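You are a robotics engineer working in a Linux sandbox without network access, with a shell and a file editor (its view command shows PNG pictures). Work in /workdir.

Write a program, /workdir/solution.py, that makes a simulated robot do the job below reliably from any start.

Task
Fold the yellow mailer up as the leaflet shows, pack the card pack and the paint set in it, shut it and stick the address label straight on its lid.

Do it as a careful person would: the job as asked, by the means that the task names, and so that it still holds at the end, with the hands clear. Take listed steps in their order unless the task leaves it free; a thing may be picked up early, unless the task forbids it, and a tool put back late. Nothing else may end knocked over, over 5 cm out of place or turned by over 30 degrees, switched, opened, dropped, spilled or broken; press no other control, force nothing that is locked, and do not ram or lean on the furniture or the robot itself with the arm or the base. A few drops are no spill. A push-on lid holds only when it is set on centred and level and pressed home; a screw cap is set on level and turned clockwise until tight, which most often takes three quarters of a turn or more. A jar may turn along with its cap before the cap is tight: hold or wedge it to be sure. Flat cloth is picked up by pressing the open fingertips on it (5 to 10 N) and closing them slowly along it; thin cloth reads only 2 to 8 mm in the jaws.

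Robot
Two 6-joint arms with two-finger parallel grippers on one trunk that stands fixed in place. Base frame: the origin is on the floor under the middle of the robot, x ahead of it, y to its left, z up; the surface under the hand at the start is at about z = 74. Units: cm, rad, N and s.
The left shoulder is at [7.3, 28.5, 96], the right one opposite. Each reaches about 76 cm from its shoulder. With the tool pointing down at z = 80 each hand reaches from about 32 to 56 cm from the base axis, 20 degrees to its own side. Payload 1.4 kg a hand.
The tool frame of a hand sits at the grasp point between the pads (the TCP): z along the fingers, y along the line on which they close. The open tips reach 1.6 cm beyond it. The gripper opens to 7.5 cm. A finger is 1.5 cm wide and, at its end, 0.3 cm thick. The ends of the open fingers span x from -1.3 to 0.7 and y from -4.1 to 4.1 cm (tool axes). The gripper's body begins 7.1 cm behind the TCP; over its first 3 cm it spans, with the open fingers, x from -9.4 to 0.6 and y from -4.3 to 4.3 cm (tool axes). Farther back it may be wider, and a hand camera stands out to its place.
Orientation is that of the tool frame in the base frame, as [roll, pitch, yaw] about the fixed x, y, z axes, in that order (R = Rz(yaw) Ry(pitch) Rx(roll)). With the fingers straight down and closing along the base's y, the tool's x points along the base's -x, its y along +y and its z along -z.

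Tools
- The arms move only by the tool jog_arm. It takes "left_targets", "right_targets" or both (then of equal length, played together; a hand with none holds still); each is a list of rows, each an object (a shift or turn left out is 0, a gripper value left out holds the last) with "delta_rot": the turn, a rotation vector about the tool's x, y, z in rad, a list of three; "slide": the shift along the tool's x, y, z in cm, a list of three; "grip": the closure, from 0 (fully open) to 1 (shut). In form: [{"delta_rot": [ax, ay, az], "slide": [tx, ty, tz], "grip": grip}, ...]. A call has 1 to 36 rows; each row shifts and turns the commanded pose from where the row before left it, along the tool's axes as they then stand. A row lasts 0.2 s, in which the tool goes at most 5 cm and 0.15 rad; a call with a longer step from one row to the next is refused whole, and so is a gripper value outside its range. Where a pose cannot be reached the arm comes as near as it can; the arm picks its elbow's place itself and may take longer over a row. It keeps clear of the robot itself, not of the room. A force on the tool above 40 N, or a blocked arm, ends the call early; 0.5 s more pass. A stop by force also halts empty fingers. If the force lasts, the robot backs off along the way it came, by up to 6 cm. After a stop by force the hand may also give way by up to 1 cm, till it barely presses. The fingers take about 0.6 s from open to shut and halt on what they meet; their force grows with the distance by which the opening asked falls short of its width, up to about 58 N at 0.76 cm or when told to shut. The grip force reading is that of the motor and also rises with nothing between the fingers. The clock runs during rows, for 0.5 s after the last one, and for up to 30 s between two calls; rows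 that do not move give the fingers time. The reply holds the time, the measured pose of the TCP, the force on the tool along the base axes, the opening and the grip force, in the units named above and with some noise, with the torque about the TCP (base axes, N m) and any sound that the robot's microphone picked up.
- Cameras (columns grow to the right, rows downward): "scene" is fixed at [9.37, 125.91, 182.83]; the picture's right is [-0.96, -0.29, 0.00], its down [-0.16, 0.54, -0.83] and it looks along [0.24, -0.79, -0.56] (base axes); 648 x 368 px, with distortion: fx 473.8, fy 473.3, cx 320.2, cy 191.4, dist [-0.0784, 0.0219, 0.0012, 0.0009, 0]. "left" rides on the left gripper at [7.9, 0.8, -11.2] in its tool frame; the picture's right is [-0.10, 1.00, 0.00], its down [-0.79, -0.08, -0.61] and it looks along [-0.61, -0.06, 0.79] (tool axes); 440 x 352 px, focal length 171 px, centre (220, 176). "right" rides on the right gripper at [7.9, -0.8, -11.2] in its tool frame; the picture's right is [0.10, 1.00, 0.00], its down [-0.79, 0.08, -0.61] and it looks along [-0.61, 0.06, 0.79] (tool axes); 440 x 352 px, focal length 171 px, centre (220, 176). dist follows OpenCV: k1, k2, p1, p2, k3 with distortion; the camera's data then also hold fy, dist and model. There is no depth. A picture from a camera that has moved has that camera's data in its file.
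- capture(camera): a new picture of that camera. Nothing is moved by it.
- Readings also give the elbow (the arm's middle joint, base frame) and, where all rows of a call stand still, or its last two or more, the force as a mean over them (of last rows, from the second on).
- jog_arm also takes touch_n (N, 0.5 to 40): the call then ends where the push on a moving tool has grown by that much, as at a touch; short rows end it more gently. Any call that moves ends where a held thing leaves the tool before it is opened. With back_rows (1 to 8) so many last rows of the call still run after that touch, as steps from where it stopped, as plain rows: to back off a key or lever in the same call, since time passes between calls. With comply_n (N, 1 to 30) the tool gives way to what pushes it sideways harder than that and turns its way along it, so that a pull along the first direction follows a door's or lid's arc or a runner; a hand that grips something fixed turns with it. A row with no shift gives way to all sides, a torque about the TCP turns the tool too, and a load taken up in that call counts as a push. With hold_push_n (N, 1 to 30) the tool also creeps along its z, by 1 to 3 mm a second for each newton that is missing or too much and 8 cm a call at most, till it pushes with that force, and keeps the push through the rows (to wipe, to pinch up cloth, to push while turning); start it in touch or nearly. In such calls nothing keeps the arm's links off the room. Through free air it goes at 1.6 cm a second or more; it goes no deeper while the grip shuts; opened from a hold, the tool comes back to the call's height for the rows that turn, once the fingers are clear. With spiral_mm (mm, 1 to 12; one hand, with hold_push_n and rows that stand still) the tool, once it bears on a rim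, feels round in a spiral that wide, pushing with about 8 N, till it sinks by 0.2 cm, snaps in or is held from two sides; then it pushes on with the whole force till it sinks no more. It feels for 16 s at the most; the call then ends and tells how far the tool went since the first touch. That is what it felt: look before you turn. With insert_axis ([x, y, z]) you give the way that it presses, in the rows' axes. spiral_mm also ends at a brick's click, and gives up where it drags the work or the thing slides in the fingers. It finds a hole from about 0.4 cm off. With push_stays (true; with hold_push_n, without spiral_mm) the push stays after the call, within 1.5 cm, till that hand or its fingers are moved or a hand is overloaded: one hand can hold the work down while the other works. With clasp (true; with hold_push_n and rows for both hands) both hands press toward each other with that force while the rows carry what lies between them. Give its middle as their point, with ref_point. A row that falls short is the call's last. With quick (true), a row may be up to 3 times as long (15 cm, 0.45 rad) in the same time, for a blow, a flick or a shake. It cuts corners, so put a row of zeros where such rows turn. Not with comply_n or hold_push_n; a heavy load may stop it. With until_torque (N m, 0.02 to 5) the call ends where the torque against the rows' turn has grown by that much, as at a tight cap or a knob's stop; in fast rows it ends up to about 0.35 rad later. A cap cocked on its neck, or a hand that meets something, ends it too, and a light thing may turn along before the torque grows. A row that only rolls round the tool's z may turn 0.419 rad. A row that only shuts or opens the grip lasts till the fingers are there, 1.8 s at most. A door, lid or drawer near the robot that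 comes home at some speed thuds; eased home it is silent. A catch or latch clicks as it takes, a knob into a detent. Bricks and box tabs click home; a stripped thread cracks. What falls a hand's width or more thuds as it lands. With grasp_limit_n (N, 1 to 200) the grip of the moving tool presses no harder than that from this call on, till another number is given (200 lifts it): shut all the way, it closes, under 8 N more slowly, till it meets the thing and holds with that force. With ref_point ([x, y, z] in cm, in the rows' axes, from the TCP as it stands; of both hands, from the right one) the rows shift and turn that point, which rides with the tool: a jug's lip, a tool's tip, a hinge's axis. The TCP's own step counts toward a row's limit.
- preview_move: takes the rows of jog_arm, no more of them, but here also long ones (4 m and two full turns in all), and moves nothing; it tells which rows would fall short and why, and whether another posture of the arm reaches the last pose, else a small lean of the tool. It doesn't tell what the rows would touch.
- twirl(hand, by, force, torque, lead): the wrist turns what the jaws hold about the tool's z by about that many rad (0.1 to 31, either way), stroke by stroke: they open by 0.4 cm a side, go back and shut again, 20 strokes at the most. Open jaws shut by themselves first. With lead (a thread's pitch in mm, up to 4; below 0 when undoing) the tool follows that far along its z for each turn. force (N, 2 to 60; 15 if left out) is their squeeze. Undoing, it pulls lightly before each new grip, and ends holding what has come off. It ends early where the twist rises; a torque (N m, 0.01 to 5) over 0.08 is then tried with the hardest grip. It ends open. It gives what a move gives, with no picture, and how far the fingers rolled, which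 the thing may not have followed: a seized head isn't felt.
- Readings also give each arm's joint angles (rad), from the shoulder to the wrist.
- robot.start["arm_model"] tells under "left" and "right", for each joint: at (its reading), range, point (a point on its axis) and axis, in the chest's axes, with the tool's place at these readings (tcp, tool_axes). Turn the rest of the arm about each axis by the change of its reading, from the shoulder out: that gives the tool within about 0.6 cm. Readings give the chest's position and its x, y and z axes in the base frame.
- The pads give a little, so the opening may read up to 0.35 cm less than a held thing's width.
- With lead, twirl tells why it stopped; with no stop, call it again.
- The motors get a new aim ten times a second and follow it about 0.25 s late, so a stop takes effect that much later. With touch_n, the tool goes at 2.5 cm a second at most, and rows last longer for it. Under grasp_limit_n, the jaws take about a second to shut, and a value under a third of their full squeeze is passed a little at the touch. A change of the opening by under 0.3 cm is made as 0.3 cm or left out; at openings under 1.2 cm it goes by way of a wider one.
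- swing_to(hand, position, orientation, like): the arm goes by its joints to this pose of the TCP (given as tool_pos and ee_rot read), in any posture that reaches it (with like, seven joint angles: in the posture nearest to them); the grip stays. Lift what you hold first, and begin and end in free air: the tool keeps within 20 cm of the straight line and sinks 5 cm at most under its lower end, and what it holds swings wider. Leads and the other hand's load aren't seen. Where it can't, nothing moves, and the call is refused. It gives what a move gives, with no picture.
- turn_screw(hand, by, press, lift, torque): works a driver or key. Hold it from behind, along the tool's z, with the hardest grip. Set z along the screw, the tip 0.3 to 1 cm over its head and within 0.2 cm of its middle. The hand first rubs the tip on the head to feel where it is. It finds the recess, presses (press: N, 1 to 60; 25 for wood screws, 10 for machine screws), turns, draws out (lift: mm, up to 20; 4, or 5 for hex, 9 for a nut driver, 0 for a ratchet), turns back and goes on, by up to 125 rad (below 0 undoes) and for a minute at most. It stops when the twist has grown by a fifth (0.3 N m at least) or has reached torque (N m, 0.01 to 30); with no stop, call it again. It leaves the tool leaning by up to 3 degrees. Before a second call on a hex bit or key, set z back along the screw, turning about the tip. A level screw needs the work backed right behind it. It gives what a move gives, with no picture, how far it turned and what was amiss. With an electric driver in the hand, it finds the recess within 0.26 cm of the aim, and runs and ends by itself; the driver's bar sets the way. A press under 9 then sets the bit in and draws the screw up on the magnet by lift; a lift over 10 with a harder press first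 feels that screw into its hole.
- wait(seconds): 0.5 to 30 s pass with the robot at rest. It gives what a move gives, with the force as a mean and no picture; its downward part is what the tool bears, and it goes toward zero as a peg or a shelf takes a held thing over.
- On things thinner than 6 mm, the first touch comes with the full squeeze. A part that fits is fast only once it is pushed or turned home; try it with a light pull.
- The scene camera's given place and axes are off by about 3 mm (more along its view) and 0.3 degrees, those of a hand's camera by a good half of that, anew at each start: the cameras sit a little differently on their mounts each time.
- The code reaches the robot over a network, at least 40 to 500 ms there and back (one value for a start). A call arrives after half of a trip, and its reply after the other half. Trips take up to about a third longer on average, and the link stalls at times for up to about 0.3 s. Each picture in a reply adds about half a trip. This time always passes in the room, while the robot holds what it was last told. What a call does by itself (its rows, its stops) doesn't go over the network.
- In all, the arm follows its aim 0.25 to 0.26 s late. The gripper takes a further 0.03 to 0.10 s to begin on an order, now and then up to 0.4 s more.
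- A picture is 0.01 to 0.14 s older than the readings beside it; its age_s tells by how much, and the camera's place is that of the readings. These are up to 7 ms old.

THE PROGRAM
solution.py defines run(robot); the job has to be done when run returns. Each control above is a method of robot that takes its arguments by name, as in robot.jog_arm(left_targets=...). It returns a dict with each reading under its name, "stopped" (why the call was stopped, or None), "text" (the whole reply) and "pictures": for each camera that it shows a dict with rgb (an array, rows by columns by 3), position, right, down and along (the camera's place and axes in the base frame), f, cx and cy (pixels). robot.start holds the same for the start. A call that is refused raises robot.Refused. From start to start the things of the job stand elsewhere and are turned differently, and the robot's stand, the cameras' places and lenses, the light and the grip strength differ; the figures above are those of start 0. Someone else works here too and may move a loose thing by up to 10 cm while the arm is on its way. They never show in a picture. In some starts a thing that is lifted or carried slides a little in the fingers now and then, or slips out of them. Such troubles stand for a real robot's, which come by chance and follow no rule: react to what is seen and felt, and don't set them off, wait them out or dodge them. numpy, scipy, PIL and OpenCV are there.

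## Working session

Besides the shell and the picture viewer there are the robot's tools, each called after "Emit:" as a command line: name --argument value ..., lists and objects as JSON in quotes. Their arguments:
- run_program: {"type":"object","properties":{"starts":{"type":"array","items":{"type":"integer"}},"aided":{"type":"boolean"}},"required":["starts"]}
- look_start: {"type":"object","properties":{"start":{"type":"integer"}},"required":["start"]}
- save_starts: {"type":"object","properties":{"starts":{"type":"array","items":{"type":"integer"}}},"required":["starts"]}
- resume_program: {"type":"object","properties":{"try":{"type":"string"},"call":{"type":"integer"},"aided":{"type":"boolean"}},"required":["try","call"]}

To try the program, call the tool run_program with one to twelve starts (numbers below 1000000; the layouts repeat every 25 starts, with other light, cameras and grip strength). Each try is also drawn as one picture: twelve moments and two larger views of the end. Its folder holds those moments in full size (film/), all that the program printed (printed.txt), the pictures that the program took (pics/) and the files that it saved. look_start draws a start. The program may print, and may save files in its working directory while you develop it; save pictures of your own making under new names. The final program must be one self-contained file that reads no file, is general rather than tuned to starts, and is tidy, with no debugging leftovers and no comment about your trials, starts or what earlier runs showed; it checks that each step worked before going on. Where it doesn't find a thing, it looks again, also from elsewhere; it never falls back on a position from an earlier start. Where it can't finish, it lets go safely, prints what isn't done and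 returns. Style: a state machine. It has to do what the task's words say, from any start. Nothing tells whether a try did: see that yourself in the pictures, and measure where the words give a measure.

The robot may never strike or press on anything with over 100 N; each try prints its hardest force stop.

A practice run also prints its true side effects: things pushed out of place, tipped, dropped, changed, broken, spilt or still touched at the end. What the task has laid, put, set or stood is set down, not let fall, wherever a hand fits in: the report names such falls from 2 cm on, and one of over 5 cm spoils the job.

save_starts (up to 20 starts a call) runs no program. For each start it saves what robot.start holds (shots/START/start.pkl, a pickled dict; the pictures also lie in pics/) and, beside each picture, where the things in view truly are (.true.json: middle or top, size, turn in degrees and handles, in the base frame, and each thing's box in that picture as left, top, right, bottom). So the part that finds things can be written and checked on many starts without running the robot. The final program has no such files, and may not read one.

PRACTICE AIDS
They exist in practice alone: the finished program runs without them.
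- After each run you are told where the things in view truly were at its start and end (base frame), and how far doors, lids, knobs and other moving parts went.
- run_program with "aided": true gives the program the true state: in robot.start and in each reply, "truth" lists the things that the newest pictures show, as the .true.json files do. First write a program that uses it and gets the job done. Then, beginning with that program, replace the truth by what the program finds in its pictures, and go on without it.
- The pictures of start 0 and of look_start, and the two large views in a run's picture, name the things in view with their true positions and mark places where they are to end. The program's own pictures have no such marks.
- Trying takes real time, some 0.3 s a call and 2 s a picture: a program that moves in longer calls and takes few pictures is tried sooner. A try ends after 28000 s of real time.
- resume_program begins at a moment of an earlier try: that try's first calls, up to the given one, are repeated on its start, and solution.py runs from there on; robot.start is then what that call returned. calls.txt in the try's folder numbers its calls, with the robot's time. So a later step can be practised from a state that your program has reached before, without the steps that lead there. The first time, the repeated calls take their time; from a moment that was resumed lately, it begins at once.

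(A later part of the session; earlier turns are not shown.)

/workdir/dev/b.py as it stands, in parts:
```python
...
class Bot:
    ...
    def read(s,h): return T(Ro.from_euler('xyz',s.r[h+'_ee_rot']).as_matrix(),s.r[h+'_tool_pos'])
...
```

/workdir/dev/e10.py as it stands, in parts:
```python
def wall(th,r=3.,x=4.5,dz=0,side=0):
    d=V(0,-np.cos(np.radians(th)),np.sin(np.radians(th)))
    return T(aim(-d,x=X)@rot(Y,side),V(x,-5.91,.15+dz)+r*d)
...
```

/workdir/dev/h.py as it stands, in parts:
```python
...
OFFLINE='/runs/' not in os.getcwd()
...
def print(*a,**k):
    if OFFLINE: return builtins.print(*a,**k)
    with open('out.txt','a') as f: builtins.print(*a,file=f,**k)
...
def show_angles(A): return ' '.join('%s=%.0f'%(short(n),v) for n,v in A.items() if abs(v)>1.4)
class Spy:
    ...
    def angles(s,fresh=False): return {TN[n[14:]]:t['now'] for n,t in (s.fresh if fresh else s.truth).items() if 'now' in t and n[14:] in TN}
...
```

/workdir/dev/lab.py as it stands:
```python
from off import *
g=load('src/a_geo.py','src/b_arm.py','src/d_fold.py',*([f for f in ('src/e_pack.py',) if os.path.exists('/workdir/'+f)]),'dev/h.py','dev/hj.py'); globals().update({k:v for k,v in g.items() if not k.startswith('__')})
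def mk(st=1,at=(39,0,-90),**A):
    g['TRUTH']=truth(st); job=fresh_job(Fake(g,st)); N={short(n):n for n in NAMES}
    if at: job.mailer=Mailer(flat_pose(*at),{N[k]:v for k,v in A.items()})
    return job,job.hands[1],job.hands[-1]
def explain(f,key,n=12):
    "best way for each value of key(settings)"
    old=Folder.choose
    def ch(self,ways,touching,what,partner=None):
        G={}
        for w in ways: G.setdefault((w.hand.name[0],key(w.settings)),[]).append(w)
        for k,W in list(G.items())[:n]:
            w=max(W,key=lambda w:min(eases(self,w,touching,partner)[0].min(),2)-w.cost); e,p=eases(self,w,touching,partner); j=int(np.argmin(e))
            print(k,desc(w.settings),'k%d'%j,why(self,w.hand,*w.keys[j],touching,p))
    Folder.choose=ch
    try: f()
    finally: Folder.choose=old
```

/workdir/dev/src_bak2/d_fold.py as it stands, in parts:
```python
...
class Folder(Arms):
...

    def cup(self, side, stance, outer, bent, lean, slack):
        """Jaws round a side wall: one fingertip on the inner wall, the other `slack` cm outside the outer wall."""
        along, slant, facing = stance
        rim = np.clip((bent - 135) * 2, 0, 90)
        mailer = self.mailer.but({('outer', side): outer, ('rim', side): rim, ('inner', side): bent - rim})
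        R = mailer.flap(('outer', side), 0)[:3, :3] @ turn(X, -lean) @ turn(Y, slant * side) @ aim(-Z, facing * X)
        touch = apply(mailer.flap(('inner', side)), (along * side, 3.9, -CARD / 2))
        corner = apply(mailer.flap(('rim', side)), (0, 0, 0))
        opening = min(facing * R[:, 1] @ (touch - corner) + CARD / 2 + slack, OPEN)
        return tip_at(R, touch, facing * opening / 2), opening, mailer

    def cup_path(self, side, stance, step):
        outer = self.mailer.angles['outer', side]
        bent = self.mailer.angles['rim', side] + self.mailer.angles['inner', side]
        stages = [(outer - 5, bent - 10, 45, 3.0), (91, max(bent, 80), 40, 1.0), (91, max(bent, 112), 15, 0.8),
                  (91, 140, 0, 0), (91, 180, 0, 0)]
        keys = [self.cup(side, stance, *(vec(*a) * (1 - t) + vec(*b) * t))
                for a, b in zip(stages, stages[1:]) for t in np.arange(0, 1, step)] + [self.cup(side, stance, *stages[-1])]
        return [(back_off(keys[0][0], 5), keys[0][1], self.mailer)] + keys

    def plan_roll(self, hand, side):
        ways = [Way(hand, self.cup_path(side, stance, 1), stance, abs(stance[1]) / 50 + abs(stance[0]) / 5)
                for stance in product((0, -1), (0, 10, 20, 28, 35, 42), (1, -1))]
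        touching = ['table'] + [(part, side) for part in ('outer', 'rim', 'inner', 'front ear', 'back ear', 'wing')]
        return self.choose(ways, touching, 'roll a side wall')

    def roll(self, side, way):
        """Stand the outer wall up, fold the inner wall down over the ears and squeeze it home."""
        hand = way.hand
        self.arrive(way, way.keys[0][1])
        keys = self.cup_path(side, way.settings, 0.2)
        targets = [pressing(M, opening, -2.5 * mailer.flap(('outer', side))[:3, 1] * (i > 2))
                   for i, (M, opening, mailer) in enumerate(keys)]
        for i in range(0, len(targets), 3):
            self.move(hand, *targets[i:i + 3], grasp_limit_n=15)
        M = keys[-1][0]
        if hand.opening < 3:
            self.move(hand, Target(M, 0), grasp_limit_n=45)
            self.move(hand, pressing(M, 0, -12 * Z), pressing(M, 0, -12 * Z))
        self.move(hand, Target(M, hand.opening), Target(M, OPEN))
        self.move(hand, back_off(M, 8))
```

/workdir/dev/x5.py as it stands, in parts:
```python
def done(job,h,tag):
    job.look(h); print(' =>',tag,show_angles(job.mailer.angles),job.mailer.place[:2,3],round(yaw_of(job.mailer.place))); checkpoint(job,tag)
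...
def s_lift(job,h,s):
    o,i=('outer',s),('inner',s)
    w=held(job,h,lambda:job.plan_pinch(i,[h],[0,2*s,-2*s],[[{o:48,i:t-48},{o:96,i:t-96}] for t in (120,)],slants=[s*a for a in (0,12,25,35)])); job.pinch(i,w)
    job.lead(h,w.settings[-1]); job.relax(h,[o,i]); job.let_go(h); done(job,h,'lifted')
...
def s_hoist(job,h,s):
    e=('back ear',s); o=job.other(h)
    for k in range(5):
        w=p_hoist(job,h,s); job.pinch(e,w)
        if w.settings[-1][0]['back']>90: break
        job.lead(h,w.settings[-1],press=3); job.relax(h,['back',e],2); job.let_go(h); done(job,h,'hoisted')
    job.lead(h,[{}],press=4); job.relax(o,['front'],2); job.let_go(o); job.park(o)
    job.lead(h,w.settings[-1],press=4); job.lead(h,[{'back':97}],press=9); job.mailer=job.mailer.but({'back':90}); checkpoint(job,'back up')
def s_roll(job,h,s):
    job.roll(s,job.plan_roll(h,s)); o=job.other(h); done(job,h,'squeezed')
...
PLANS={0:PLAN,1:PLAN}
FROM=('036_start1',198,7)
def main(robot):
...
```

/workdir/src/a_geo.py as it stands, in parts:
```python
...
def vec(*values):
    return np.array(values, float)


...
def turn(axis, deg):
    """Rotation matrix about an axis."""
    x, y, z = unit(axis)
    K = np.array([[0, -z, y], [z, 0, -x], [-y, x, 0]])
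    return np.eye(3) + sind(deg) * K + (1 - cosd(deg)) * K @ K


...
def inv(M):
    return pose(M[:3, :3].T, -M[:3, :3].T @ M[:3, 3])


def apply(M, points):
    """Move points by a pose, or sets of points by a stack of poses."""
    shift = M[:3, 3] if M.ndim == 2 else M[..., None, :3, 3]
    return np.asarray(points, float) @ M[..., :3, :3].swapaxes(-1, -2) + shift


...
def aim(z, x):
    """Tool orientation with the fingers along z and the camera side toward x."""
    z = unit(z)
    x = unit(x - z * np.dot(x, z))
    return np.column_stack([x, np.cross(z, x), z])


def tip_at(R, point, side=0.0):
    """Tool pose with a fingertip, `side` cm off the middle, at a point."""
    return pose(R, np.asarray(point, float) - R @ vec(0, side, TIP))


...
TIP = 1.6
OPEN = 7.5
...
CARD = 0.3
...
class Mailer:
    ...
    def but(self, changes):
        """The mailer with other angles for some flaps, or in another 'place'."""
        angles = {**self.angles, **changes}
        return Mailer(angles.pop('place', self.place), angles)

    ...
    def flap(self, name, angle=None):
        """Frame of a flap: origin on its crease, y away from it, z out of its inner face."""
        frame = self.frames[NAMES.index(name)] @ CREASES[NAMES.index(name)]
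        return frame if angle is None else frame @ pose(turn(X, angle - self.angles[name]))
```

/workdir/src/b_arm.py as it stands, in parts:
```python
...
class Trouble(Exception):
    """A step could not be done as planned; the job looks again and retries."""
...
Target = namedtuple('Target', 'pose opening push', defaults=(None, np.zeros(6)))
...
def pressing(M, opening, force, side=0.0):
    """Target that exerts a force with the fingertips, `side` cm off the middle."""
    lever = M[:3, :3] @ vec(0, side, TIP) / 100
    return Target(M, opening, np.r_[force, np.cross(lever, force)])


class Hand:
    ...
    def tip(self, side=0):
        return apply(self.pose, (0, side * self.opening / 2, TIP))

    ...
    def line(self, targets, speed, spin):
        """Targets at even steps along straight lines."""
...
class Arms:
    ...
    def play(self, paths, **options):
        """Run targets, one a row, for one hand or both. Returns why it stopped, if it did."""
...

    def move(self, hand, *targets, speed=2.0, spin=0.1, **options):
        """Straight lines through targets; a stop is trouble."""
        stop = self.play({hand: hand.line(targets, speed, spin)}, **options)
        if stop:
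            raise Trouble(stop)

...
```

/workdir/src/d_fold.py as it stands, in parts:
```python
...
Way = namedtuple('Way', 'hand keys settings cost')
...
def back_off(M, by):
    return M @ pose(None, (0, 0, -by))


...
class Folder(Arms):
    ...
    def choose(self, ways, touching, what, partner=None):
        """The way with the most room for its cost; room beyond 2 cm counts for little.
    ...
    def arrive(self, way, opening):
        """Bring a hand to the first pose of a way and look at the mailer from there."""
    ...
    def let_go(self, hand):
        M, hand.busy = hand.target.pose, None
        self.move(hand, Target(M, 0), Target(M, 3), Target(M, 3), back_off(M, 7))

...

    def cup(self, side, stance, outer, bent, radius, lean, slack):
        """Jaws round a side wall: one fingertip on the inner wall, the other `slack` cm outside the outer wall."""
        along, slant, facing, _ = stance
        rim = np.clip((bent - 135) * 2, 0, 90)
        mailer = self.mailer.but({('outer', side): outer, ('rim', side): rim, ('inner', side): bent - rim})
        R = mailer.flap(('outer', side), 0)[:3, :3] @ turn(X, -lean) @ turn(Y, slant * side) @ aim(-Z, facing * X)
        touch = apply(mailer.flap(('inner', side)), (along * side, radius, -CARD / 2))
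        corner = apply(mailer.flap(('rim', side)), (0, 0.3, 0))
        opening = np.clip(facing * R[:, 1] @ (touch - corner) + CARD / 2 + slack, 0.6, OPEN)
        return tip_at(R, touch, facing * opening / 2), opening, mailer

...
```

```bash
cd /workdir; dev/lg 041_start1 | cut -c1-165 | head -90
```

```text
 > pinch a flap right ((2, 35, 1), 2.4, 67.3, (Ro=48 Ri=72, Ro=96 Ri=24)) cost 3.2 k4 other:0.2 Rr/finger0:4.3
 > pinch a flap right ((-2, 25, 1), 2.4, 67.3, (Ro=48 Ri=72, Ro=96 Ri=24)) cost 0.8 k3 Rbe/finger1:4.0 trunk/cam:9.5
 > hold the mailer down left xy -6.5 -1.4 yaw -80 tilt 43 cost 2.8 k0 other:1.0 Lbe/finger9:5.4
#204 314s l [-5.4 -1.4 1.2] m[0.09 -0.44 0.76] 1.0° F [-1 -2 25] o0.50 lag10.2/0.33 
#212 325s r [17.5 2.1 3.6] m[-0.03 0.12 -0.01] 0.2° F [-0 -0 0] o0.22 Ri=66 
#214 331s r [5.6 2 10 ] m[-1.09 -0.02 -0.11] 2.2° F [8 -3 -4] o0.22 Ri=15 Rr=-2 Ro=105 Rfe=144 
#215 333s r [13.8 2.2 9 ] m[0.01 0.19 0.01] 0.7° F [-2 2 -1] o0.22 Ri=43 Ro=49 fr=66 Rfe=89 
 => lifted fr=66 Rfe=89 Rbe=89 Ro=49 Ri=43 Lfe=-8 Lbe=62 Li=69 [39.9 -0.1] -92
== CK 218 lifted t=335 Lfe=-8 fr=66 Li=69 Lbe=62 Ri=43 Rfe=89 Ro=49 Rbe=89
 > pinch a flap right ((-5, -15, -1), 2.4, 66.0, (fr=89)) cost 1.2 k4 Ri/cam:1.9 trunk/link1:7.6
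#225 349s r [5.1 -7.2 3.7] m[0.12 0.16 0.07] 0.2° F [-1 1 -1] o0.57 |box -0.0 0.3 0.0 1° t0 
#226 350s r [5.1 -7.2 3.8] m[0.1 0.13 0.08] 0.3° F [-1 1 0] o0.29 |box -0.0 0.3 0.0 -0° t0 
#227 352s r [5.1 -7.2 3.7] m[0.08 0.21 0.13] 0.6° F [-2 1 0] o0.27 |box -0.0 0.3 0.0 -0° t0 
#229 355s r [5.2 -5.9 4.1] m[0.18 0.07 0.16] 0.5° F [2 -3 2] o0.27 fr=88 
#230 356s r [5.1 -5.9 4.1] m[0.14 0.05 0.13] 0.3° F [-0 -2 10] o0.27 lag3.4/0.10 
== CK 230 braced t=356 Lfe=-8 fr=89 Li=69 Lbe=62 Ri=43 Rfe=89 Ro=48 Rbe=89
 > pinch a flap left ((0, 0, -1), 2.8, 79.8, (ba=62)) cost 1.8 k3 table/cam:1.1 Lfe/cam:1.2
#239 366s l [-9.6 8.8 2.1] m[1.08 -0.19 -0.25] 2.4° F [3 3 0] o0.22 Lbe=77 
#240 367s l [-9.2 8.8 2.6] m[0.23 -0.25 -0.17] 1.0° F [-2 -5 -0] o0.21 Lbe=79 fr=91 ba=-3 |box 0.0 0.0 0.2 1° t3 
#242 372s l [-9.5 5.2 3.9] m[0.02 0.22 -0.19] 0.6° F [0 2 2] o0.21 ba=60 |box -0.1 -0.0 0.2 1° t3 
#243 375s l [-10.1 7.4 3.2] m[0.13 -0.08 -0.54] 1.2° F [-0 -2 -1] o0.21 Lbe=62 fr=90 ba=28 
 => hoisted fr=89 ba=28 Rfe=89 Rbe=89 Ro=48 Ri=43 Lfe=-8 Lbe=62 Li=69 [39.8  0. ] -91
== CK 246 hoisted t=377 Lfe=-8 fr=89 Li=69 Lbe=62 ba=28 Ri=43 Rfe=89 Ro=48 Rbe=89
 > pinch a flap left ((0, 30, -1), 2.8, 61.8, (ba=87)) cost 1.5 k3 table/cam:1.8 fr/body:2.0
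#250 381s l [-10.9 7.6 5.2] m[-0.19 0.17 0.34] 0.5° F [-1 -3 0] o4.61 ba=22 
#252 384s l [-10.2 7.3 4.1] m[0.07 -0.07 0.06] 0.3° F [1 0 2] o0.62 Lbe=67 
#253 386s l [-10.3 7.3 3.9] m[-0.06 -0.07 -0.11] 1.0° F [-0 -0 0] o0.27 Lbe=62 ba=24 
#257 395s l [-10.3 6.1 4.1] m[0.11 -0.19 -0.09] 1.7° F [-1 -5 2] o0.21 ba=39 
 => hoisted fr=89 ba=39 Rfe=89 Rbe=89 Ro=48 Ri=43 Lfe=-8 Lbe=62 Li=69 [39.8 -0.1] -92
== CK 260 hoisted t=398 Lfe=-8 fr=89 Li=69 Lbe=62 ba=39 Ri=43 Rfe=89 Ro=48 Rbe=89
 > pinch a flap left ((0, 40, -1), 2.8, 62.5, (ba=95)) cost 1.7 k1 Lw/finger12:1.7 leaflet/link0:6.0
#264 402s l [-10.8 6.6 5.2] m[-0.14 -0.04 0.15] 0.3° F [0 3 0] o4.61 ba=34 
#267 405s l [-10.1 6.6 4.2] m[0.14 0.06 -0.06] 0.3° F [0 0 0] o0.62 Lbe=69 
#268 407s l [-10.1 6.6 4.2] m[0.17 0.07 -0.04] 0.8° F [-0 -2 1] o0.27 Lbe=63 
#273 413s r [6.9 -6.3 10.7] m[0.07 -0.22 0.04] 0.3° F [-0 -1 -1] o2.95 fr=83 
#275 420s l [-10.2 2.8 2.8] m[0.26 -0.07 -0.16] 1.7° F [-0 -1 5] o0.21 lag3.3/0.11 ba=90 |box 0.2 -0.2 -0.1 0° t0 
#276 420s l [-10.1 2.8 2.9] m[0.29 -0.04 -0.01] 1.9° F [-1 2 7] o0.21 lag7.5/0.24 ba=92 |box 0.2 -0.2 -0.1 0° t0 
== CK 276 back up t=420 Lfe=-8 fr=83 Li=69 Lbe=63 ba=92 Ri=43 Rfe=89 Ro=48 Rbe=89
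 > roll a side wall right (0, 35, 1, 50) cost 1.6 k7 fr/finger7:1.9 trunk/cam:6.0
#277 424s r [19.6 -2.9 10 ] m[0.11 -0.04 0.13] 0.3° F [0 -0 3] o3.26 |box 0.2 -0.2 -0.1 0° t0 
#281 426s r [13.9 0 7.4] m[0.06 0 0.25] 0.1° F [1 -2 2] o4.55 Ri=54 Rr=1 Ro=55 
#282 428s r [10.6 0.2 7.2] m[-0.91 0.16 1.24] 3.0° F [2 -1 2] o4.26 Rr=2 Ri=69 Ro=70 
#283 429s r [9.6 0.2 7.3] m[-0.75 0.23 1.22] 2.7° F [0 0 -1] o3.65 Ro=77 Rw=-2 
#284 430s r [8.9 0.3 7 ] m[-0.46 0.35 1.06] 2.4° F [4 -1 -0] o3.08 Ro=86 
#285 432s r [8.3 0.9 6.7] m[0.31 0.88 1.04] 2.3° F [7 -3 3] o2.81 Ri=81 Ro=90 
#286 433s r [7.7 2 6.5] m[1 2 1.43] 4.5° F [9 -2 7] o2.58 Ri=89 Rfe=91 Rbe=94 |box -0.5 0.8 -0.1 3° t0 
#287 434s r [7.5 2 6.4] m[0.59 2.03 1.69] 5.0° F [7 -0 4] o2.58 Rr=6 Ri=95 Rbe=96 |box -0.5 0.8 -0.1 3° t0 
#288 435s r [7.4 2 6.3] m[0.16 2.02 1.9 ] 4.8° F [6 -1 7] o2.58 Ri=101 Rfe=93 Rbe=99 |box -0.5 0.8 -0.1 3° t0 
#289 436s r [7.3 2 6.2] m[-0.31 2.03 2.25] 5.5° F [6 -2 6] o2.60 Ri=107 |box -0.5 0.8 -0.1 3° t0 
#290 437s r [7.4 2 6 ] m[-0.5 2.05 2.53] 5.5° F [5 -3 9] o2.37 Rr=8 Ri=116 Rbe=102 |box -0.5 0.8 -0.1 3° t0 
#291 438s r [7.7 2.1 5.9] m[-0.52 2.08 3.07] 5.4° F [4 -3 12] o1.90 lag3.4/0.10 Ri=124 Rfe=94 Rbe=104 |box -0.5 0.8 -0.1 3° t0 
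#292 440s r [7.9 2.2 5.6] m[-0.83 2.16 3.22] 5.9° F [3 -4 12] o1.61 lag3.5/0.10 Rr=12 Ri=133 Rfe=91 Rbe=97 |box -0.5 0.8 -0.1 3° t0 
#293 441s r [8.2 2.3 5.5] m[-0.56 2.25 3.17] 5.9° F [4 -3 16] o1.32 lag4.2/0.11 Rr=16 Ri=136 Rbe=93 |box -0.5 0.8 -0.1 3° t0 
#294 442s r [8.3 2.1 5.1] m[-0.45 2.14 2.79] 5.6° F [4 -5 27] o1.20 lag9.8/0.30 Rr=22 Ri=134 |box -0.5 0.8 -0.1 3° t0 
#295 444s r [8.2 2.2 5.5] m[-0.54 2.24 3.15] 5.9° F [6 -4 21] o1.06 lag6.7/0.19 Rr=29 |box -0.5 0.8 -0.1 3° t0 
 => squeezed fr=83 ba=92 Rfe=90 Rbe=92 Rw=-3 Ro=90 Rr=30 Ri=132 Lfe=-8 Lbe=63 Li=69 [40.4  0.2] -89
== CK 297 squeezed t=444 Lfe=-8 fr=83 Li=69 Lbe=63 ba=92 Ri=132 Rr=30 Rfe=90 Ro=90 Rbe=92 Rw=-3
#298 447s l [-12.5 -2.2 6.8] m[0.2 0.18 0.07] 0.4° F [1 2 -4] o3.02 Rr=37 Ri=130 Rbe=91 
 => rolled fr=83 ba=92 Rfe=90 Rbe=91 Rw=-2 Ro=90 Rr=38 Ri=129 Lfe=-8 Lbe=63 Li=69 [40.5  0.3] -90
== CK 300 rolled t=447 Lfe=-8 fr=83 Li=69 Lbe=63 ba=92 Ri=129 Rr=38 Rfe=90 Ro=90 Rbe=91 Rw=-2
 > sweep a flap round left (yaw 86 tilt 24, (0.4, 4), 148) cost 1.8 k5 fr/finger2:1.8 other:2.1
#301 452s l [-12.2 -8.6 7.4] m[0.2 -0.01 -0.24] 0.3° F [-0 1 1] o0.00 Rr=42 Ri=128 
#304 457s l [-6.1 -4.1 3.3] m[-0.1 -0.22 -0.11] 0.5° F [-3 1 -0] o0.00 Rr=46 Lfe=168 |box -0.1 0.3 -0.1 -1° t0 
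#306 461s l [-11 -2.6 9.2] m[-0.1 0.02 -0.03] 0.1° F [1 -1 -1] o0.00 Rr=48 Ri=126 Lfe=94 |box -0.1 0.3 -0.1 -1° t0 
 => swept fr=84 ba=91 li=-2 Rfe=90 Rbe=91 Rw=-2 Ro=90 Rr=48 Ri=126 Lfe=94 Lbe=63 Li=69 [40.9  0.4] -91
== CK 308 swept t=461 Lfe=94 fr=84 Li=69 Lbe=63 ba=91 Ri=126 Rr=48 Rfe=90 Ro=90 Rbe=91 li=-2 Rw=-2
 > sweep a flap round left (yaw 82 tilt 29, (0, 4), 152) cost 2.6 k3 Lfe/finger2:1.3 feeder/cam:2.9
#312 467s l [-5.4 5 4 ] m[0.12 0.71 0.57] 1.7° F [-2 -3 0] o0.00 Rr=50 Lbe=170 
#314 471s l [-11.1 2.1 9.2] m[-0.07 -0.15 0.01] 0.1° F [-0 0 -1] o0.00 Lbe=93 
 => swept fr=84 ba=91 Rfe=90 Rbe=91 Rw=-2 Ro=90 Rr=51 Ri=125 Lfe=93 Lbe=93 Li=69 [41.   0.4] -92
== CK 316 swept t=471 Lfe=93 fr=84 Li=69 Lbe=93 ba=91 Ri=125 Rr=51 Rfe=90 Ro=90 Rbe=91 Rw=-2
  best [ 2.   0.1  1.8 -2.5 -1.6 -0.  -1.8] left ((0, -12, -1), 2.4, 68.9, (Lo=48 Li=72, Lo=96 Li=24)) tu/link0:-2.5 other:1.0
TROUBLE no room to pinch a flap
```

```bash
cd /workdir; python3 - <<'E'
p='src/d_fold.py'; s=open(p).read()
a=s.index("    def cup(self"); 
s=s[:a]+'''    def cup(self, side, stance, outer, bent, lean, slack):
        """Jaws round a side wall: one fingertip on the inner wall, the other `slack` cm outside the outer wall."""
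        rim = np.clip((bent - 125) * 1.2, 0, 90)
        mailer = self.mailer.but({('outer', side): outer, ('rim', side): rim, ('inner', side): bent - rim})
        R = mailer.flap(('outer', side), 0)[:3, :3] @ turn(X, -lean) @ turn(Y, stance[0] * side) @ aim(-Z, side * X)
        touch = apply(mailer.flap(('inner', side)), (0, 3.5, -CARD / 2))
        corner, across = mailer.flap(('rim', side))[:3, 3], side * R[:, 1]
        normal = -mailer.flap(('outer', side))[:3, 2]
        opening = max(across @ (touch - corner), normal @ (corner - touch) / -(normal @ across)) + CARD / 2 + slack
        opening = np.clip(opening, 0.6, OPEN)
        return tip_at(R, touch, side * opening / 2), opening, mailer

    def cup_path(self, side, stance, step):
        outer, lean = self.mailer.angles['outer', side], stance[1]
        bent = self.mailer.angles['rim', side] + self.mailer.angles['inner', side]
        stages = [(outer, bent - 22, lean, 1.5), (outer + 10, 88, lean, 0.6), (74, 96, lean, 0),
                  (89, 100, min(lean, 42), 0), (89, 130, 26, 0), (89, 155, 12, 0), (89, 180, 0, 0)]
        keys = [self.cup(side, stance, *(vec(*a) * (1 - t) + vec(*b) * t))
                for a, b in zip(stages, stages[1:]) for t in np.arange(0, 1, step)] + [self.cup(side, stance, *stages[-1])]
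        return [(back_off(keys[0][0], 5), keys[0][1], self.mailer)] + keys

    def plan_roll(self, hand, side):
        ways = [Way(hand, self.cup_path(side, stance, 1), stance, stance[0] / 50 + (50 - stance[1]) / 15)
                for stance in product((20, 28, 35, 42), (50, 42, 35))]
        touching = ['table'] + [(part, side) for part in ('outer', 'rim', 'inner', 'front ear', 'back ear')]
        return self.choose(ways, touching, 'roll a side wall')

    def roll(self, side, way):
        """Stand the outer wall up, fold the inner wall down over the ears and squeeze it home."""
        hand = way.hand
        self.arrive(way, way.keys[0][1])
        keys, force = self.cup_path(side, way.settings, 0.25), np.zeros(3)
        self.move(hand, *(Target(*key[:2]) for key in keys[:2]))
        for i in range(2, len(keys), 2):
            self.move(hand, *(pressing(M, opening, force) for M, opening, _ in keys[i:i + 2]), grasp_limit_n=20)
            force = np.clip(force + 2 * (apply(hand.target.pose, TIP * Z) - hand.tip()), (-3, -3, -9), (3, 3, 2))
        M = keys[-1][0]
        self.move(hand, pressing(M, 0, -4 * Z), grasp_limit_n=200)
        for _ in range(4):
            self.move(hand, *[pressing(M, 0, -10 * Z)] * 8)
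        hand.busy = True
'''
open(p,'w').write(s)
p='dev/x5.py'; s=open(p).read()
s=s.replace("FROM=('036_start1',198,7)","FROM=('041_start1',276,11)")
s=s.replace("for t in (120,)],slants=[s*a for a in (0,12,25,35)]","for t in (120,108,96)],slants=[s*a for a in (0,12,25,35,45)]")
s=s.replace("    job.let_go(o)\n    done(job,h,'rolled')","    job.let_go(o)\n    done(job,h,'rolled')\n    if not OFFLINE: raise Trouble('stop')")
open(p,'w').write(s)
E
cat > dev/t6.py <<'E'
from lab import *
job,L,R=mk(fr=83,ba=90,Rfe=89,Rbe=89,Ri=43,Ro=48,Li=68,Lbe=62)
for M,o,m in job.cup_path(1,(35,50),1): print(apply(inv(m.place)@M,(0,0,TIP)).round(1),round(o,2),[apply(inv(m.place)@M,(0,k*o/2,TIP)).round(1) for k in(1,-1)],show_angles(m.angles)[-30:])
E
cd dev; python3 t6.py;  ./o x5.py | tail -n 12 | grep -v '=>'; cd ..; dev/mk dev/x5.py
```

```text
[19.5 -2.9  9.8] 3.31 [array([18.4, -2.9, 11. ]), array([20.5, -2.9,  8.5])] be=89 Ro=48 Ri=43 Lbe=62 Li=68
[16.3  0.   7.1] 3.31 [array([15.3,  0. ,  8.4]), array([17.4,  0. ,  5.9])] be=89 Ro=48 Ri=21 Lbe=62 Li=68
[11.5  0.   6.3] 4.42 [array([10.1,  0. ,  8. ]), array([12.9,  0. ,  4.6])] be=89 Ro=58 Ri=88 Lbe=62 Li=68
[9.2 0.  5.8] 4.37 [array([7.8, 0. , 7.4]), array([10.6,  0. ,  4.1])] be=89 Ro=74 Ri=96 Lbe=62 Li=68
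[7.7 0.  4.9] 4.75 [array([6. , 0. , 6.5]), array([9.5, 0. , 3.4])] e=89 Ro=89 Ri=100 Lbe=62 Li=68
[8.  0.  4.1] 3.29 [array([6.6, 0. , 4.9]), array([9.5, 0. , 3.4])] Ro=89 Rr=6 Ri=124 Lbe=62 Li=68
[8.4 0.  3.5] 2.2 [array([7.4, 0. , 3.7]), array([9.5, 0. , 3.3])] o=89 Rr=36 Ri=119 Lbe=62 Li=68
[9.1 0.  3.1] 0.97 [array([8.6, 0. , 3.1]), array([9.6, 0. , 3.1])] o=89 Rr=66 Ri=114 Lbe=62 Li=68
 > sweep a flap round left (yaw 121 tilt 24, (0.4, 4), 148) cost 2.1 k5 fr/finger2:1.5 other:2.9
 > sweep a flap round left (yaw 82 tilt 29, (0, 4), 152) cost 2.7 k3 Lfe/finger2:1.1 feeder/cam:3.8
 > pinch a flap left ((-2, -25, -1), 2.4, 74.2, (Lo=48 Li=48, Lo=96 Li=0)) cost 2.0 k4 other:2.0 tu/finger12:2.8
 > roll a side wall left (35, 50) cost 1.8 k1 feeder/finger5:1.7 Li/body:4.8
cpu 20.56936001777649
```

Emit:
resume_program --try "041_start1" --call 276 --aided true

```text
start 1: the program ran to its end; ended at 434 s after 11 calls; force stops 0; side effects: parcel left back ear is still touched; parcel right side is still touched; parcel right inner is still touched; picture: runs/042_start1/film.png
truly, at the start (base frame, cm): yellow mailer middle [36.7, 1.4, 74.1], turned -88.0 degrees; card pack middle [44.5, -31.8, 76.0], turned -172.0 degrees; yellow mailer inside top [37.1, 1.4, 74.3], turned -88.0 degrees; paint set middle [45.1, -41.8, 76.0], turned -179.0 degrees; address label middle [42.7, 30.3, 81.5], turned -73.0 degrees; yellow mailer left front ear middle [27.6, 12.8, 74.1], turned to -0.0 degrees (shut 90.0, open 0.0); yellow mailer left outer wall middle [36.4, 13.8, 74.1], turned to -0.0 degrees (shut 90.0, open 0.0); yellow mailer left wall top middle [36.3, 17.2, 74.1], turned to 0.0 degrees (shut 90.0, open 0.0); yellow mailer front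 wall middle [27.8, 1.2, 74.1], turned to 0.0 degrees (shut 90.0, open 0.0); yellow mailer left inner wall middle [36.2, 20.5, 74.1], turned to 0.0 degrees (shut 90.0, open 0.0); yellow mailer left back ear middle [45.2, 13.3, 74.1], turned to 0.0 degrees (shut 90.0, open 0.0); yellow mailer back wall middle [45.7, 1.7, 74.1], turned to -0.0 degrees (shut 90.0, open 0.0); yellow mailer right inner wall middle [37.2, -17.7, 74.1], turned to 0.0 degrees (shut 90.0, open 0.0); yellow mailer right wall top middle [37.1, -14.3, 74.1], turned to 0.0 degrees (shut 90.0, open 0.0); yellow mailer right front ear middle [28.2, -10.4, 74.1], turned to -0.0 degrees (shut 90.0, open 0.0); yellow mailer right outer wall middle [37.1, -11.0, 74.1], turned to -0.0 degrees (shut 90.0, open 0.0)
truly, at the end (base frame, cm): yellow mailer middle [40.0, -0.3, 74.4], turned -93.0 degrees; card pack middle [44.5, -31.8, 76.0], turned -172.0 degrees; yellow mailer inside top [40.4, -0.3, 74.5], turned -93.0 degrees; paint set middle [45.1, -41.8, 76.0], turned -179.0 degrees; address label middle [42.7, 30.3, 81.5], turned -73.0 degrees; yellow mailer right wall top middle [39.3, -10.2, 80.8], turned to 7.2 degrees (shut 90.0, open 0.0); yellow mailer right inner wall middle [39.5, -7.5, 79.8], turned to 115.4 degrees (shut 90.0, open 0.0); yellow mailer left back ear middle [43.9, 9.7, 77.3], turned to 64.4 degrees (shut 90.0, open 0.0); yellow mailer right outer wall middle [39.5, -9.9, 77.4], turned to 83.9 degrees (shut 90.0, open 0.0); yellow mailer right front ear middle [35.8, -9.1, 77.5], turned to 88.6 degrees (shut 90.0, open 0.0); yellow mailer left outer wall middle [40.6, 12.1, 74.4], turned to 0.2 degrees (shut 90.0, open 0.0); yellow mailer right back ear middle [42.7, -9.4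, 77.3], turned to 89.3 degrees (shut 90.0, open 0.0); yellow mailer left wall top middle [40.8, 15.5, 74.4], turned to -0.5 degrees (shut 90.0, open 0.0); yellow mailer left inner wall middle [40.7, 16.9, 77.2], turned to 68.9 degrees (shut 90.0, open 0.0); yellow mailer left front ear middle [33.8, 11.6, 77.0], turned to -8.3 degrees (shut 90.0, open 0.0); yellow mailer right lid wing middle [44.9, -11.0, 86.5], turned to -1.2 degrees (shut 90.0, open 0.0)
truly, parts that move: yellow mailer left front ear turns from 90 (shut) to 0 (open) degrees: -0 at the start, -8.4 to -0 on the way, -8.3 at the end; yellow mailer left outer wall turns from 90 (shut) to 0 (open) degrees: -0 at the start, -0 to 0.3 on the way, 0.2 at the end; yellow mailer left wall top turns from 90 (shut) to 0 (open) degrees: 0 at the start, -0.6 to 0 on the way, -0.5 at the end; yellow mailer front wall turns from 90 (shut) to 0 (open) degrees: 0 at the start, 0 to 91.6 on the way, 82.7 at the end; yellow mailer left inner wall turns from 90 (shut) to 0 (open) degrees: 0 at the start, 0 to 69.2 on the way, 68.9 at the end; yellow mailer left back ear turns from 90 (shut) to 0 (open) degrees: 0 at the start, 0 to 79.2 on the way, 64.4 at the end; yellow mailer back wall turns from 90 (shut) to 0 (open) degrees: -0 at the start, -2.8 to 92.1 on the way, 92.1 at the end; yellow mailer right inner wall turns from 90 (shut) to 0 (open) degrees: 0 at the start, 0 to 115.4 on the way, 115.4 at the end
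```

```bash
cd /workdir; cat runs/042_start1/out.txt | cut -c1-185 | head -90
```

```text
 > roll a side wall right (35, 50) cost 1.4 k7 fr/finger7:2.4 trunk/cam:6.0
#277 424s r [19.6 -2.9 9.9] m[0.14 -0.03 0.13] 0.2° F [1 1 2] o3.26 |box 0.2 -0.2 -0.1 0° t0 
#280 425s r [16.4 -0 7.4] m[0.06 -0.04 0.21] 0.1° F [1 -2 1] o3.26 
#281 426s r [14 0.2 7.6] m[0.05 0.16 0.38] 0.2° F [1 -1 1] o4.55 Ri=53 Rr=1 Ro=54 
#282 428s r [11.4 0.1 6.5] m[-0.07 0.06 0.22] 0.4° F [1 -0 3] o4.56 Rr=4 Ri=83 Ro=60 
#283 428s r [10.4 0 6.1] m[0.13 0.03 -0.01] 0.7° F [1 -1 2] o4.56 Ri=89 Ro=66 
#284 430s r [9.2 -0.3 5.6] m[0.03 -0.31 -0.14] 0.9° F [2 -1 4] o4.27 Rr=6 Ri=96 Ro=75 Rw=-2 
#285 431s r [8.6 -0 5.4] m[0.2 -0.04 -0.02] 0.5° F [3 -1 -0] o4.58 Ri=98 Ro=80 
#286 432s r [8.2 0.2 5.1] m[0.52 0.16 0.13] 1.1° F [4 -2 0] o4.59 Ri=103 Ro=82 
#287 434s r [8.2 0.3 4.8] m[0.4 0.35 0.26] 0.8° F [1 1 0] o3.86 Rr=7 Ri=115 Lbe=64 Ro=84 |box -0.0 0.4 0.2 -1° t2 stopped in row 2 (right hand): the held thing left the tool; the comman
TROUBLE stopped in row 2 (right hand): the held thing left the tool; the commanded pose is now the measured one
```

```bash
cd /workdir; python3 - <<'E'
p='src/d_fold.py'; s=open(p).read()
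s=s.replace("""            self.move(hand, *(pressing(M, opening, force) for M, opening, _ in keys[i:i + 2]), grasp_limit_n=20)
""","""            self.move(hand, *(pressing(M, opening, force) for M, opening, _ in keys[i:i + 2]), loose=True, grasp_limit_n=20)
""").replace("grasp_limit_n=200)","loose=True, grasp_limit_n=200)")
open(p,'w').write(s)
p='src/b_arm.py'; s=open(p).read()
s=s.replace('''    def move(self, hand, *targets, speed=2.0, spin=0.1, **options):
        """Straight lines through targets; a stop is trouble."""
        stop = self.play({hand: hand.line(targets, speed, spin)}, **options)
        if stop:''','''    def move(self, hand, *targets, speed=2.0, spin=0.1, loose=False, **options):
        """Straight lines through targets. A stop is trouble, but card may slide out of `loose` jaws."""
        stop = self.play({hand: hand.line(targets, speed, spin)}, **options)
        if stop and loose and 'left the tool' in stop:
            stop = self.play({hand: hand.line(targets[-1:], speed, spin)}, **options)
        if stop:''')
open(p,'w').write(s)
E
dev/mk dev/x5.py
```

```text
(no output)
```

Emit:
resume_program --try "041_start1" --call 276 --aided true

```text
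start 1: the program ran to its end; ended at 454 s after 26 calls; force stops 0; side effects: parcel right side is still touched; parcel right inner is still touched; picture: runs/043_start1/film.png
truly, at the start (base frame, cm): yellow mailer middle [36.7, 1.4, 74.1], turned -88.0 degrees; card pack middle [44.5, -31.8, 76.0], turned -172.0 degrees; yellow mailer inside top [37.1, 1.4, 74.3], turned -88.0 degrees; paint set middle [45.1, -41.8, 76.0], turned -179.0 degrees; address label middle [42.7, 30.3, 81.5], turned -73.0 degrees; yellow mailer left front ear middle [27.6, 12.8, 74.1], turned to -0.0 degrees (shut 90.0, open 0.0); yellow mailer left outer wall middle [36.4, 13.8, 74.1], turned to -0.0 degrees (shut 90.0, open 0.0); yellow mailer left wall top middle [36.3, 17.2, 74.1], turned to 0.0 degrees (shut 90.0, open 0.0); yellow mailer front wall middle [27.8, 1.2, 74.1], turned to 0.0 degrees (shut 90.0, open 0.0); yellow mailer left inner wall middle [36.2, 20.5, 74.1], turned to 0.0 degrees (shut 90.0, open 0.0); yellow mailer left back ear middle [45.2, 13.3, 74.1], turned to 0.0 degrees (shut 90.0, open 0.0); yellow mailer back wall middle [45.7, 1.7, 74.1], turned to -0.0 degrees (shut 90.0, open 0.0); yellow mailer right inner wall middle [37.2, -17.7, 74.1], turned to 0.0 degrees (shut 90.0, open 0.0); yellow mailer right wall top middle [37.1, -14.3, 74.1], turned to 0.0 degrees (shut 90.0, open 0.0); yellow mailer right front ear middle [28.2, -10.4, 74.1], turned to -0.0 degrees (shut 90.0, open 0.0); yellow mailer right outer wall middle [37.1, -11.0, 74.1], turned to -0.0 degrees (shut 90.0, open 0.0)
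truly, at the end (base frame, cm): yellow mailer middle [39.7, -0.3, 74.2], turned -92.0 degrees; card pack middle [44.5, -31.8, 76.0], turned -172.0 degrees; yellow mailer inside top [40.1, -0.3, 74.3], turned -92.0 degrees; paint set middle [45.1, -41.8, 76.0], turned -179.0 degrees; address label middle [42.7, 30.3, 81.5], turned -73.0 degrees; yellow mailer right wall top middle [39.3, -9.2, 80.4], turned to 56.4 degrees (shut 90.0, open 0.0); yellow mailer right inner wall middle [39.3, -8.9, 77.6], turned to 122.8 degrees (shut 90.0, open 0.0); yellow mailer right outer wall middle [39.3, -9.6, 77.2], turned to 90.5 degrees (shut 90.0, open 0.0); yellow mailer right front ear middle [35.8, -9.1, 77.2], turned to 90.0 degrees (shut 90.0, open 0.0); yellow mailer left front ear middle [33.7, 11.6, 77.1], turned to -8.2 degrees (shut 90.0, open 0.0); yellow mailer left inner wall middle [40.4, 16.9, 77.0], turned to 68.9 degrees (shut 90.0, open 0.0); yellow mailer left outer wall middle [40.2, 12.1, 74.2], turned to 0.2 degrees (shut 90.0, open 0.0); yellow mailer left wall top middle [40.3, 15.5, 74.2], turned to -0.5 degrees (shut 90.0, open 0.0); yellow mailer left back ear middle [43.6, 9.8, 77.1], turned to 62.8 degrees (shut 90.0, open 0.0); yellow mailer right lid wing middle [45.6, -11.0, 86.1], turned to 5.0 degrees (shut 90.0, open 0.0); yellow mailer front wall middle [33.6, 0.0, 77.2], turned to 86.2 degrees (shut 90.0, open 0.0)
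truly, parts that move: yellow mailer left front ear turns from 90 (shut) to 0 (open) degrees: -0 at the start, -8.3 to -0 on the way, -8.2 at the end; yellow mailer left outer wall turns from 90 (shut) to 0 (open) degrees: -0 at the start, -0 to 0.2 on the way, 0.2 at the end; yellow mailer left wall top turns from 90 (shut) to 0 (open) degrees: 0 at the start, -0.5 to 0 on the way, -0.5 at the end; yellow mailer front wall turns from 90 (shut) to 0 (open) degrees: 0 at the start, 0 to 86.2 on the way, 86.2 at the end; yellow mailer left inner wall turns from 90 (shut) to 0 (open) degrees: 0 at the start, 0 to 69 on the way, 68.9 at the end; yellow mailer left back ear turns from 90 (shut) to 0 (open) degrees: 0 at the start, 0 to 63.9 on the way, 62.8 at the end; yellow mailer back wall turns from 90 (shut) to 0 (open) degrees: -0 at the start, -0 to 92.1 on the way, 92.1 at the end; yellow mailer right inner wall turns from 90 (shut) to 0 (open) degrees: 0 at the start, 0 to 146.2 on the way, 122.8 at the end
```

```bash
cd /workdir; cat runs/043_start1/out.txt | cut -c1-185 | tail -n +10
```

```text
#287 434s r [8.2 0.2 4.8] m[0.32 0.24 0.22] 0.7° F [5 0 1] o3.84 Rr=6 Ri=115 Ro=84 
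#288 435s r [8.1 0.2 4.6] m[0.09 0.21 0.51] 0.8° F [5 1 2] o3.32 Rr=4 Ri=123 
#289 436s r [8.1 0.2 4.5] m[-0.16 0.23 0.7 ] 1.2° F [3 -2 5] o2.95 Ri=130 Ro=87 Rw=0 
#290 437s r [8 0.2 4.6] m[-0.47 0.24 1.11] 2.2° F [4 -1 9] o2.83 lag4.5/0.15 
#291 439s r [8 0.2 4.6] m[-0.76 0.21 1.39] 2.3° F [3 -1 14] o2.72 lag6.4/0.20 Ri=133 Rw=4 
#292 440s r [8 0.1 4.6] m[-1.09 0.14 1.55] 3.4° F [3 -3 19] o2.65 lag8.5/0.28 Rr=1 Ri=136 Rw=6 
#293 441s r [8.2 0.3 4.6] m[-0.88 0.32 1.59] 3.1° F [2 -5 13] o2.32 lag3.9/0.12 Rr=-8 Ri=146 Ro=90 Rw=10 
#294 444s r [8.3 0.3 4.6] m[-0.82 0.31 1.53] 2.1° F [1 -4 19] o1.83 lag6.8/0.21 Rr=3 Ri=144 Rw=19 
#295 446s r [8.6 0.4 4.6] m[-0.46 0.36 1.54] 1.3° F [3 -3 20] o1.26 lag6.7/0.20 Rr=28 Ri=135 Rw=5 
#296 449s r [8.8 0.4 4.5] m[-0.29 0.37 1.41] 1.1° F [0 -4 17] o0.98 lag6.6/0.20 Rr=44 Ri=128 
#297 451s r [8.8 0.4 4.3] m[-0.26 0.37 1.28] 1.0° F [2 -2 17] o0.80 lag6.5/0.20 Rr=55 Ri=124 
 => squeezed fr=86 ba=92 Rfe=90 Rbe=90 Rw=5 Ro=90 Rr=55 Ri=124 Lfe=-8 Lbe=64 Li=69 [39.7 -0.3] -92
== CK 299 squeezed t=451 Lfe=-8 fr=86 Li=69 Lbe=64 ba=92 Ri=124 Rr=55 Rfe=90 Ro=90 Rbe=90 Rw=5
#300 454s l [-12.9 -2.2 6.8] m[0.23 0.16 0.08] 0.3° F [0 2 -2] o3.02 fr=86 
 => rolled fr=86 ba=92 Rfe=90 Rbe=90 Rw=5 Ro=90 Rr=56 Ri=123 Lfe=-8 Lbe=63 Li=69 [39.7 -0.3] -92
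== CK 302 rolled t=454 Lfe=-8 fr=86 Li=69 Lbe=63 ba=92 Ri=123 Rr=56 Rfe=90 Ro=90 Rbe=90 Rw=5
TROUBLE stop
```

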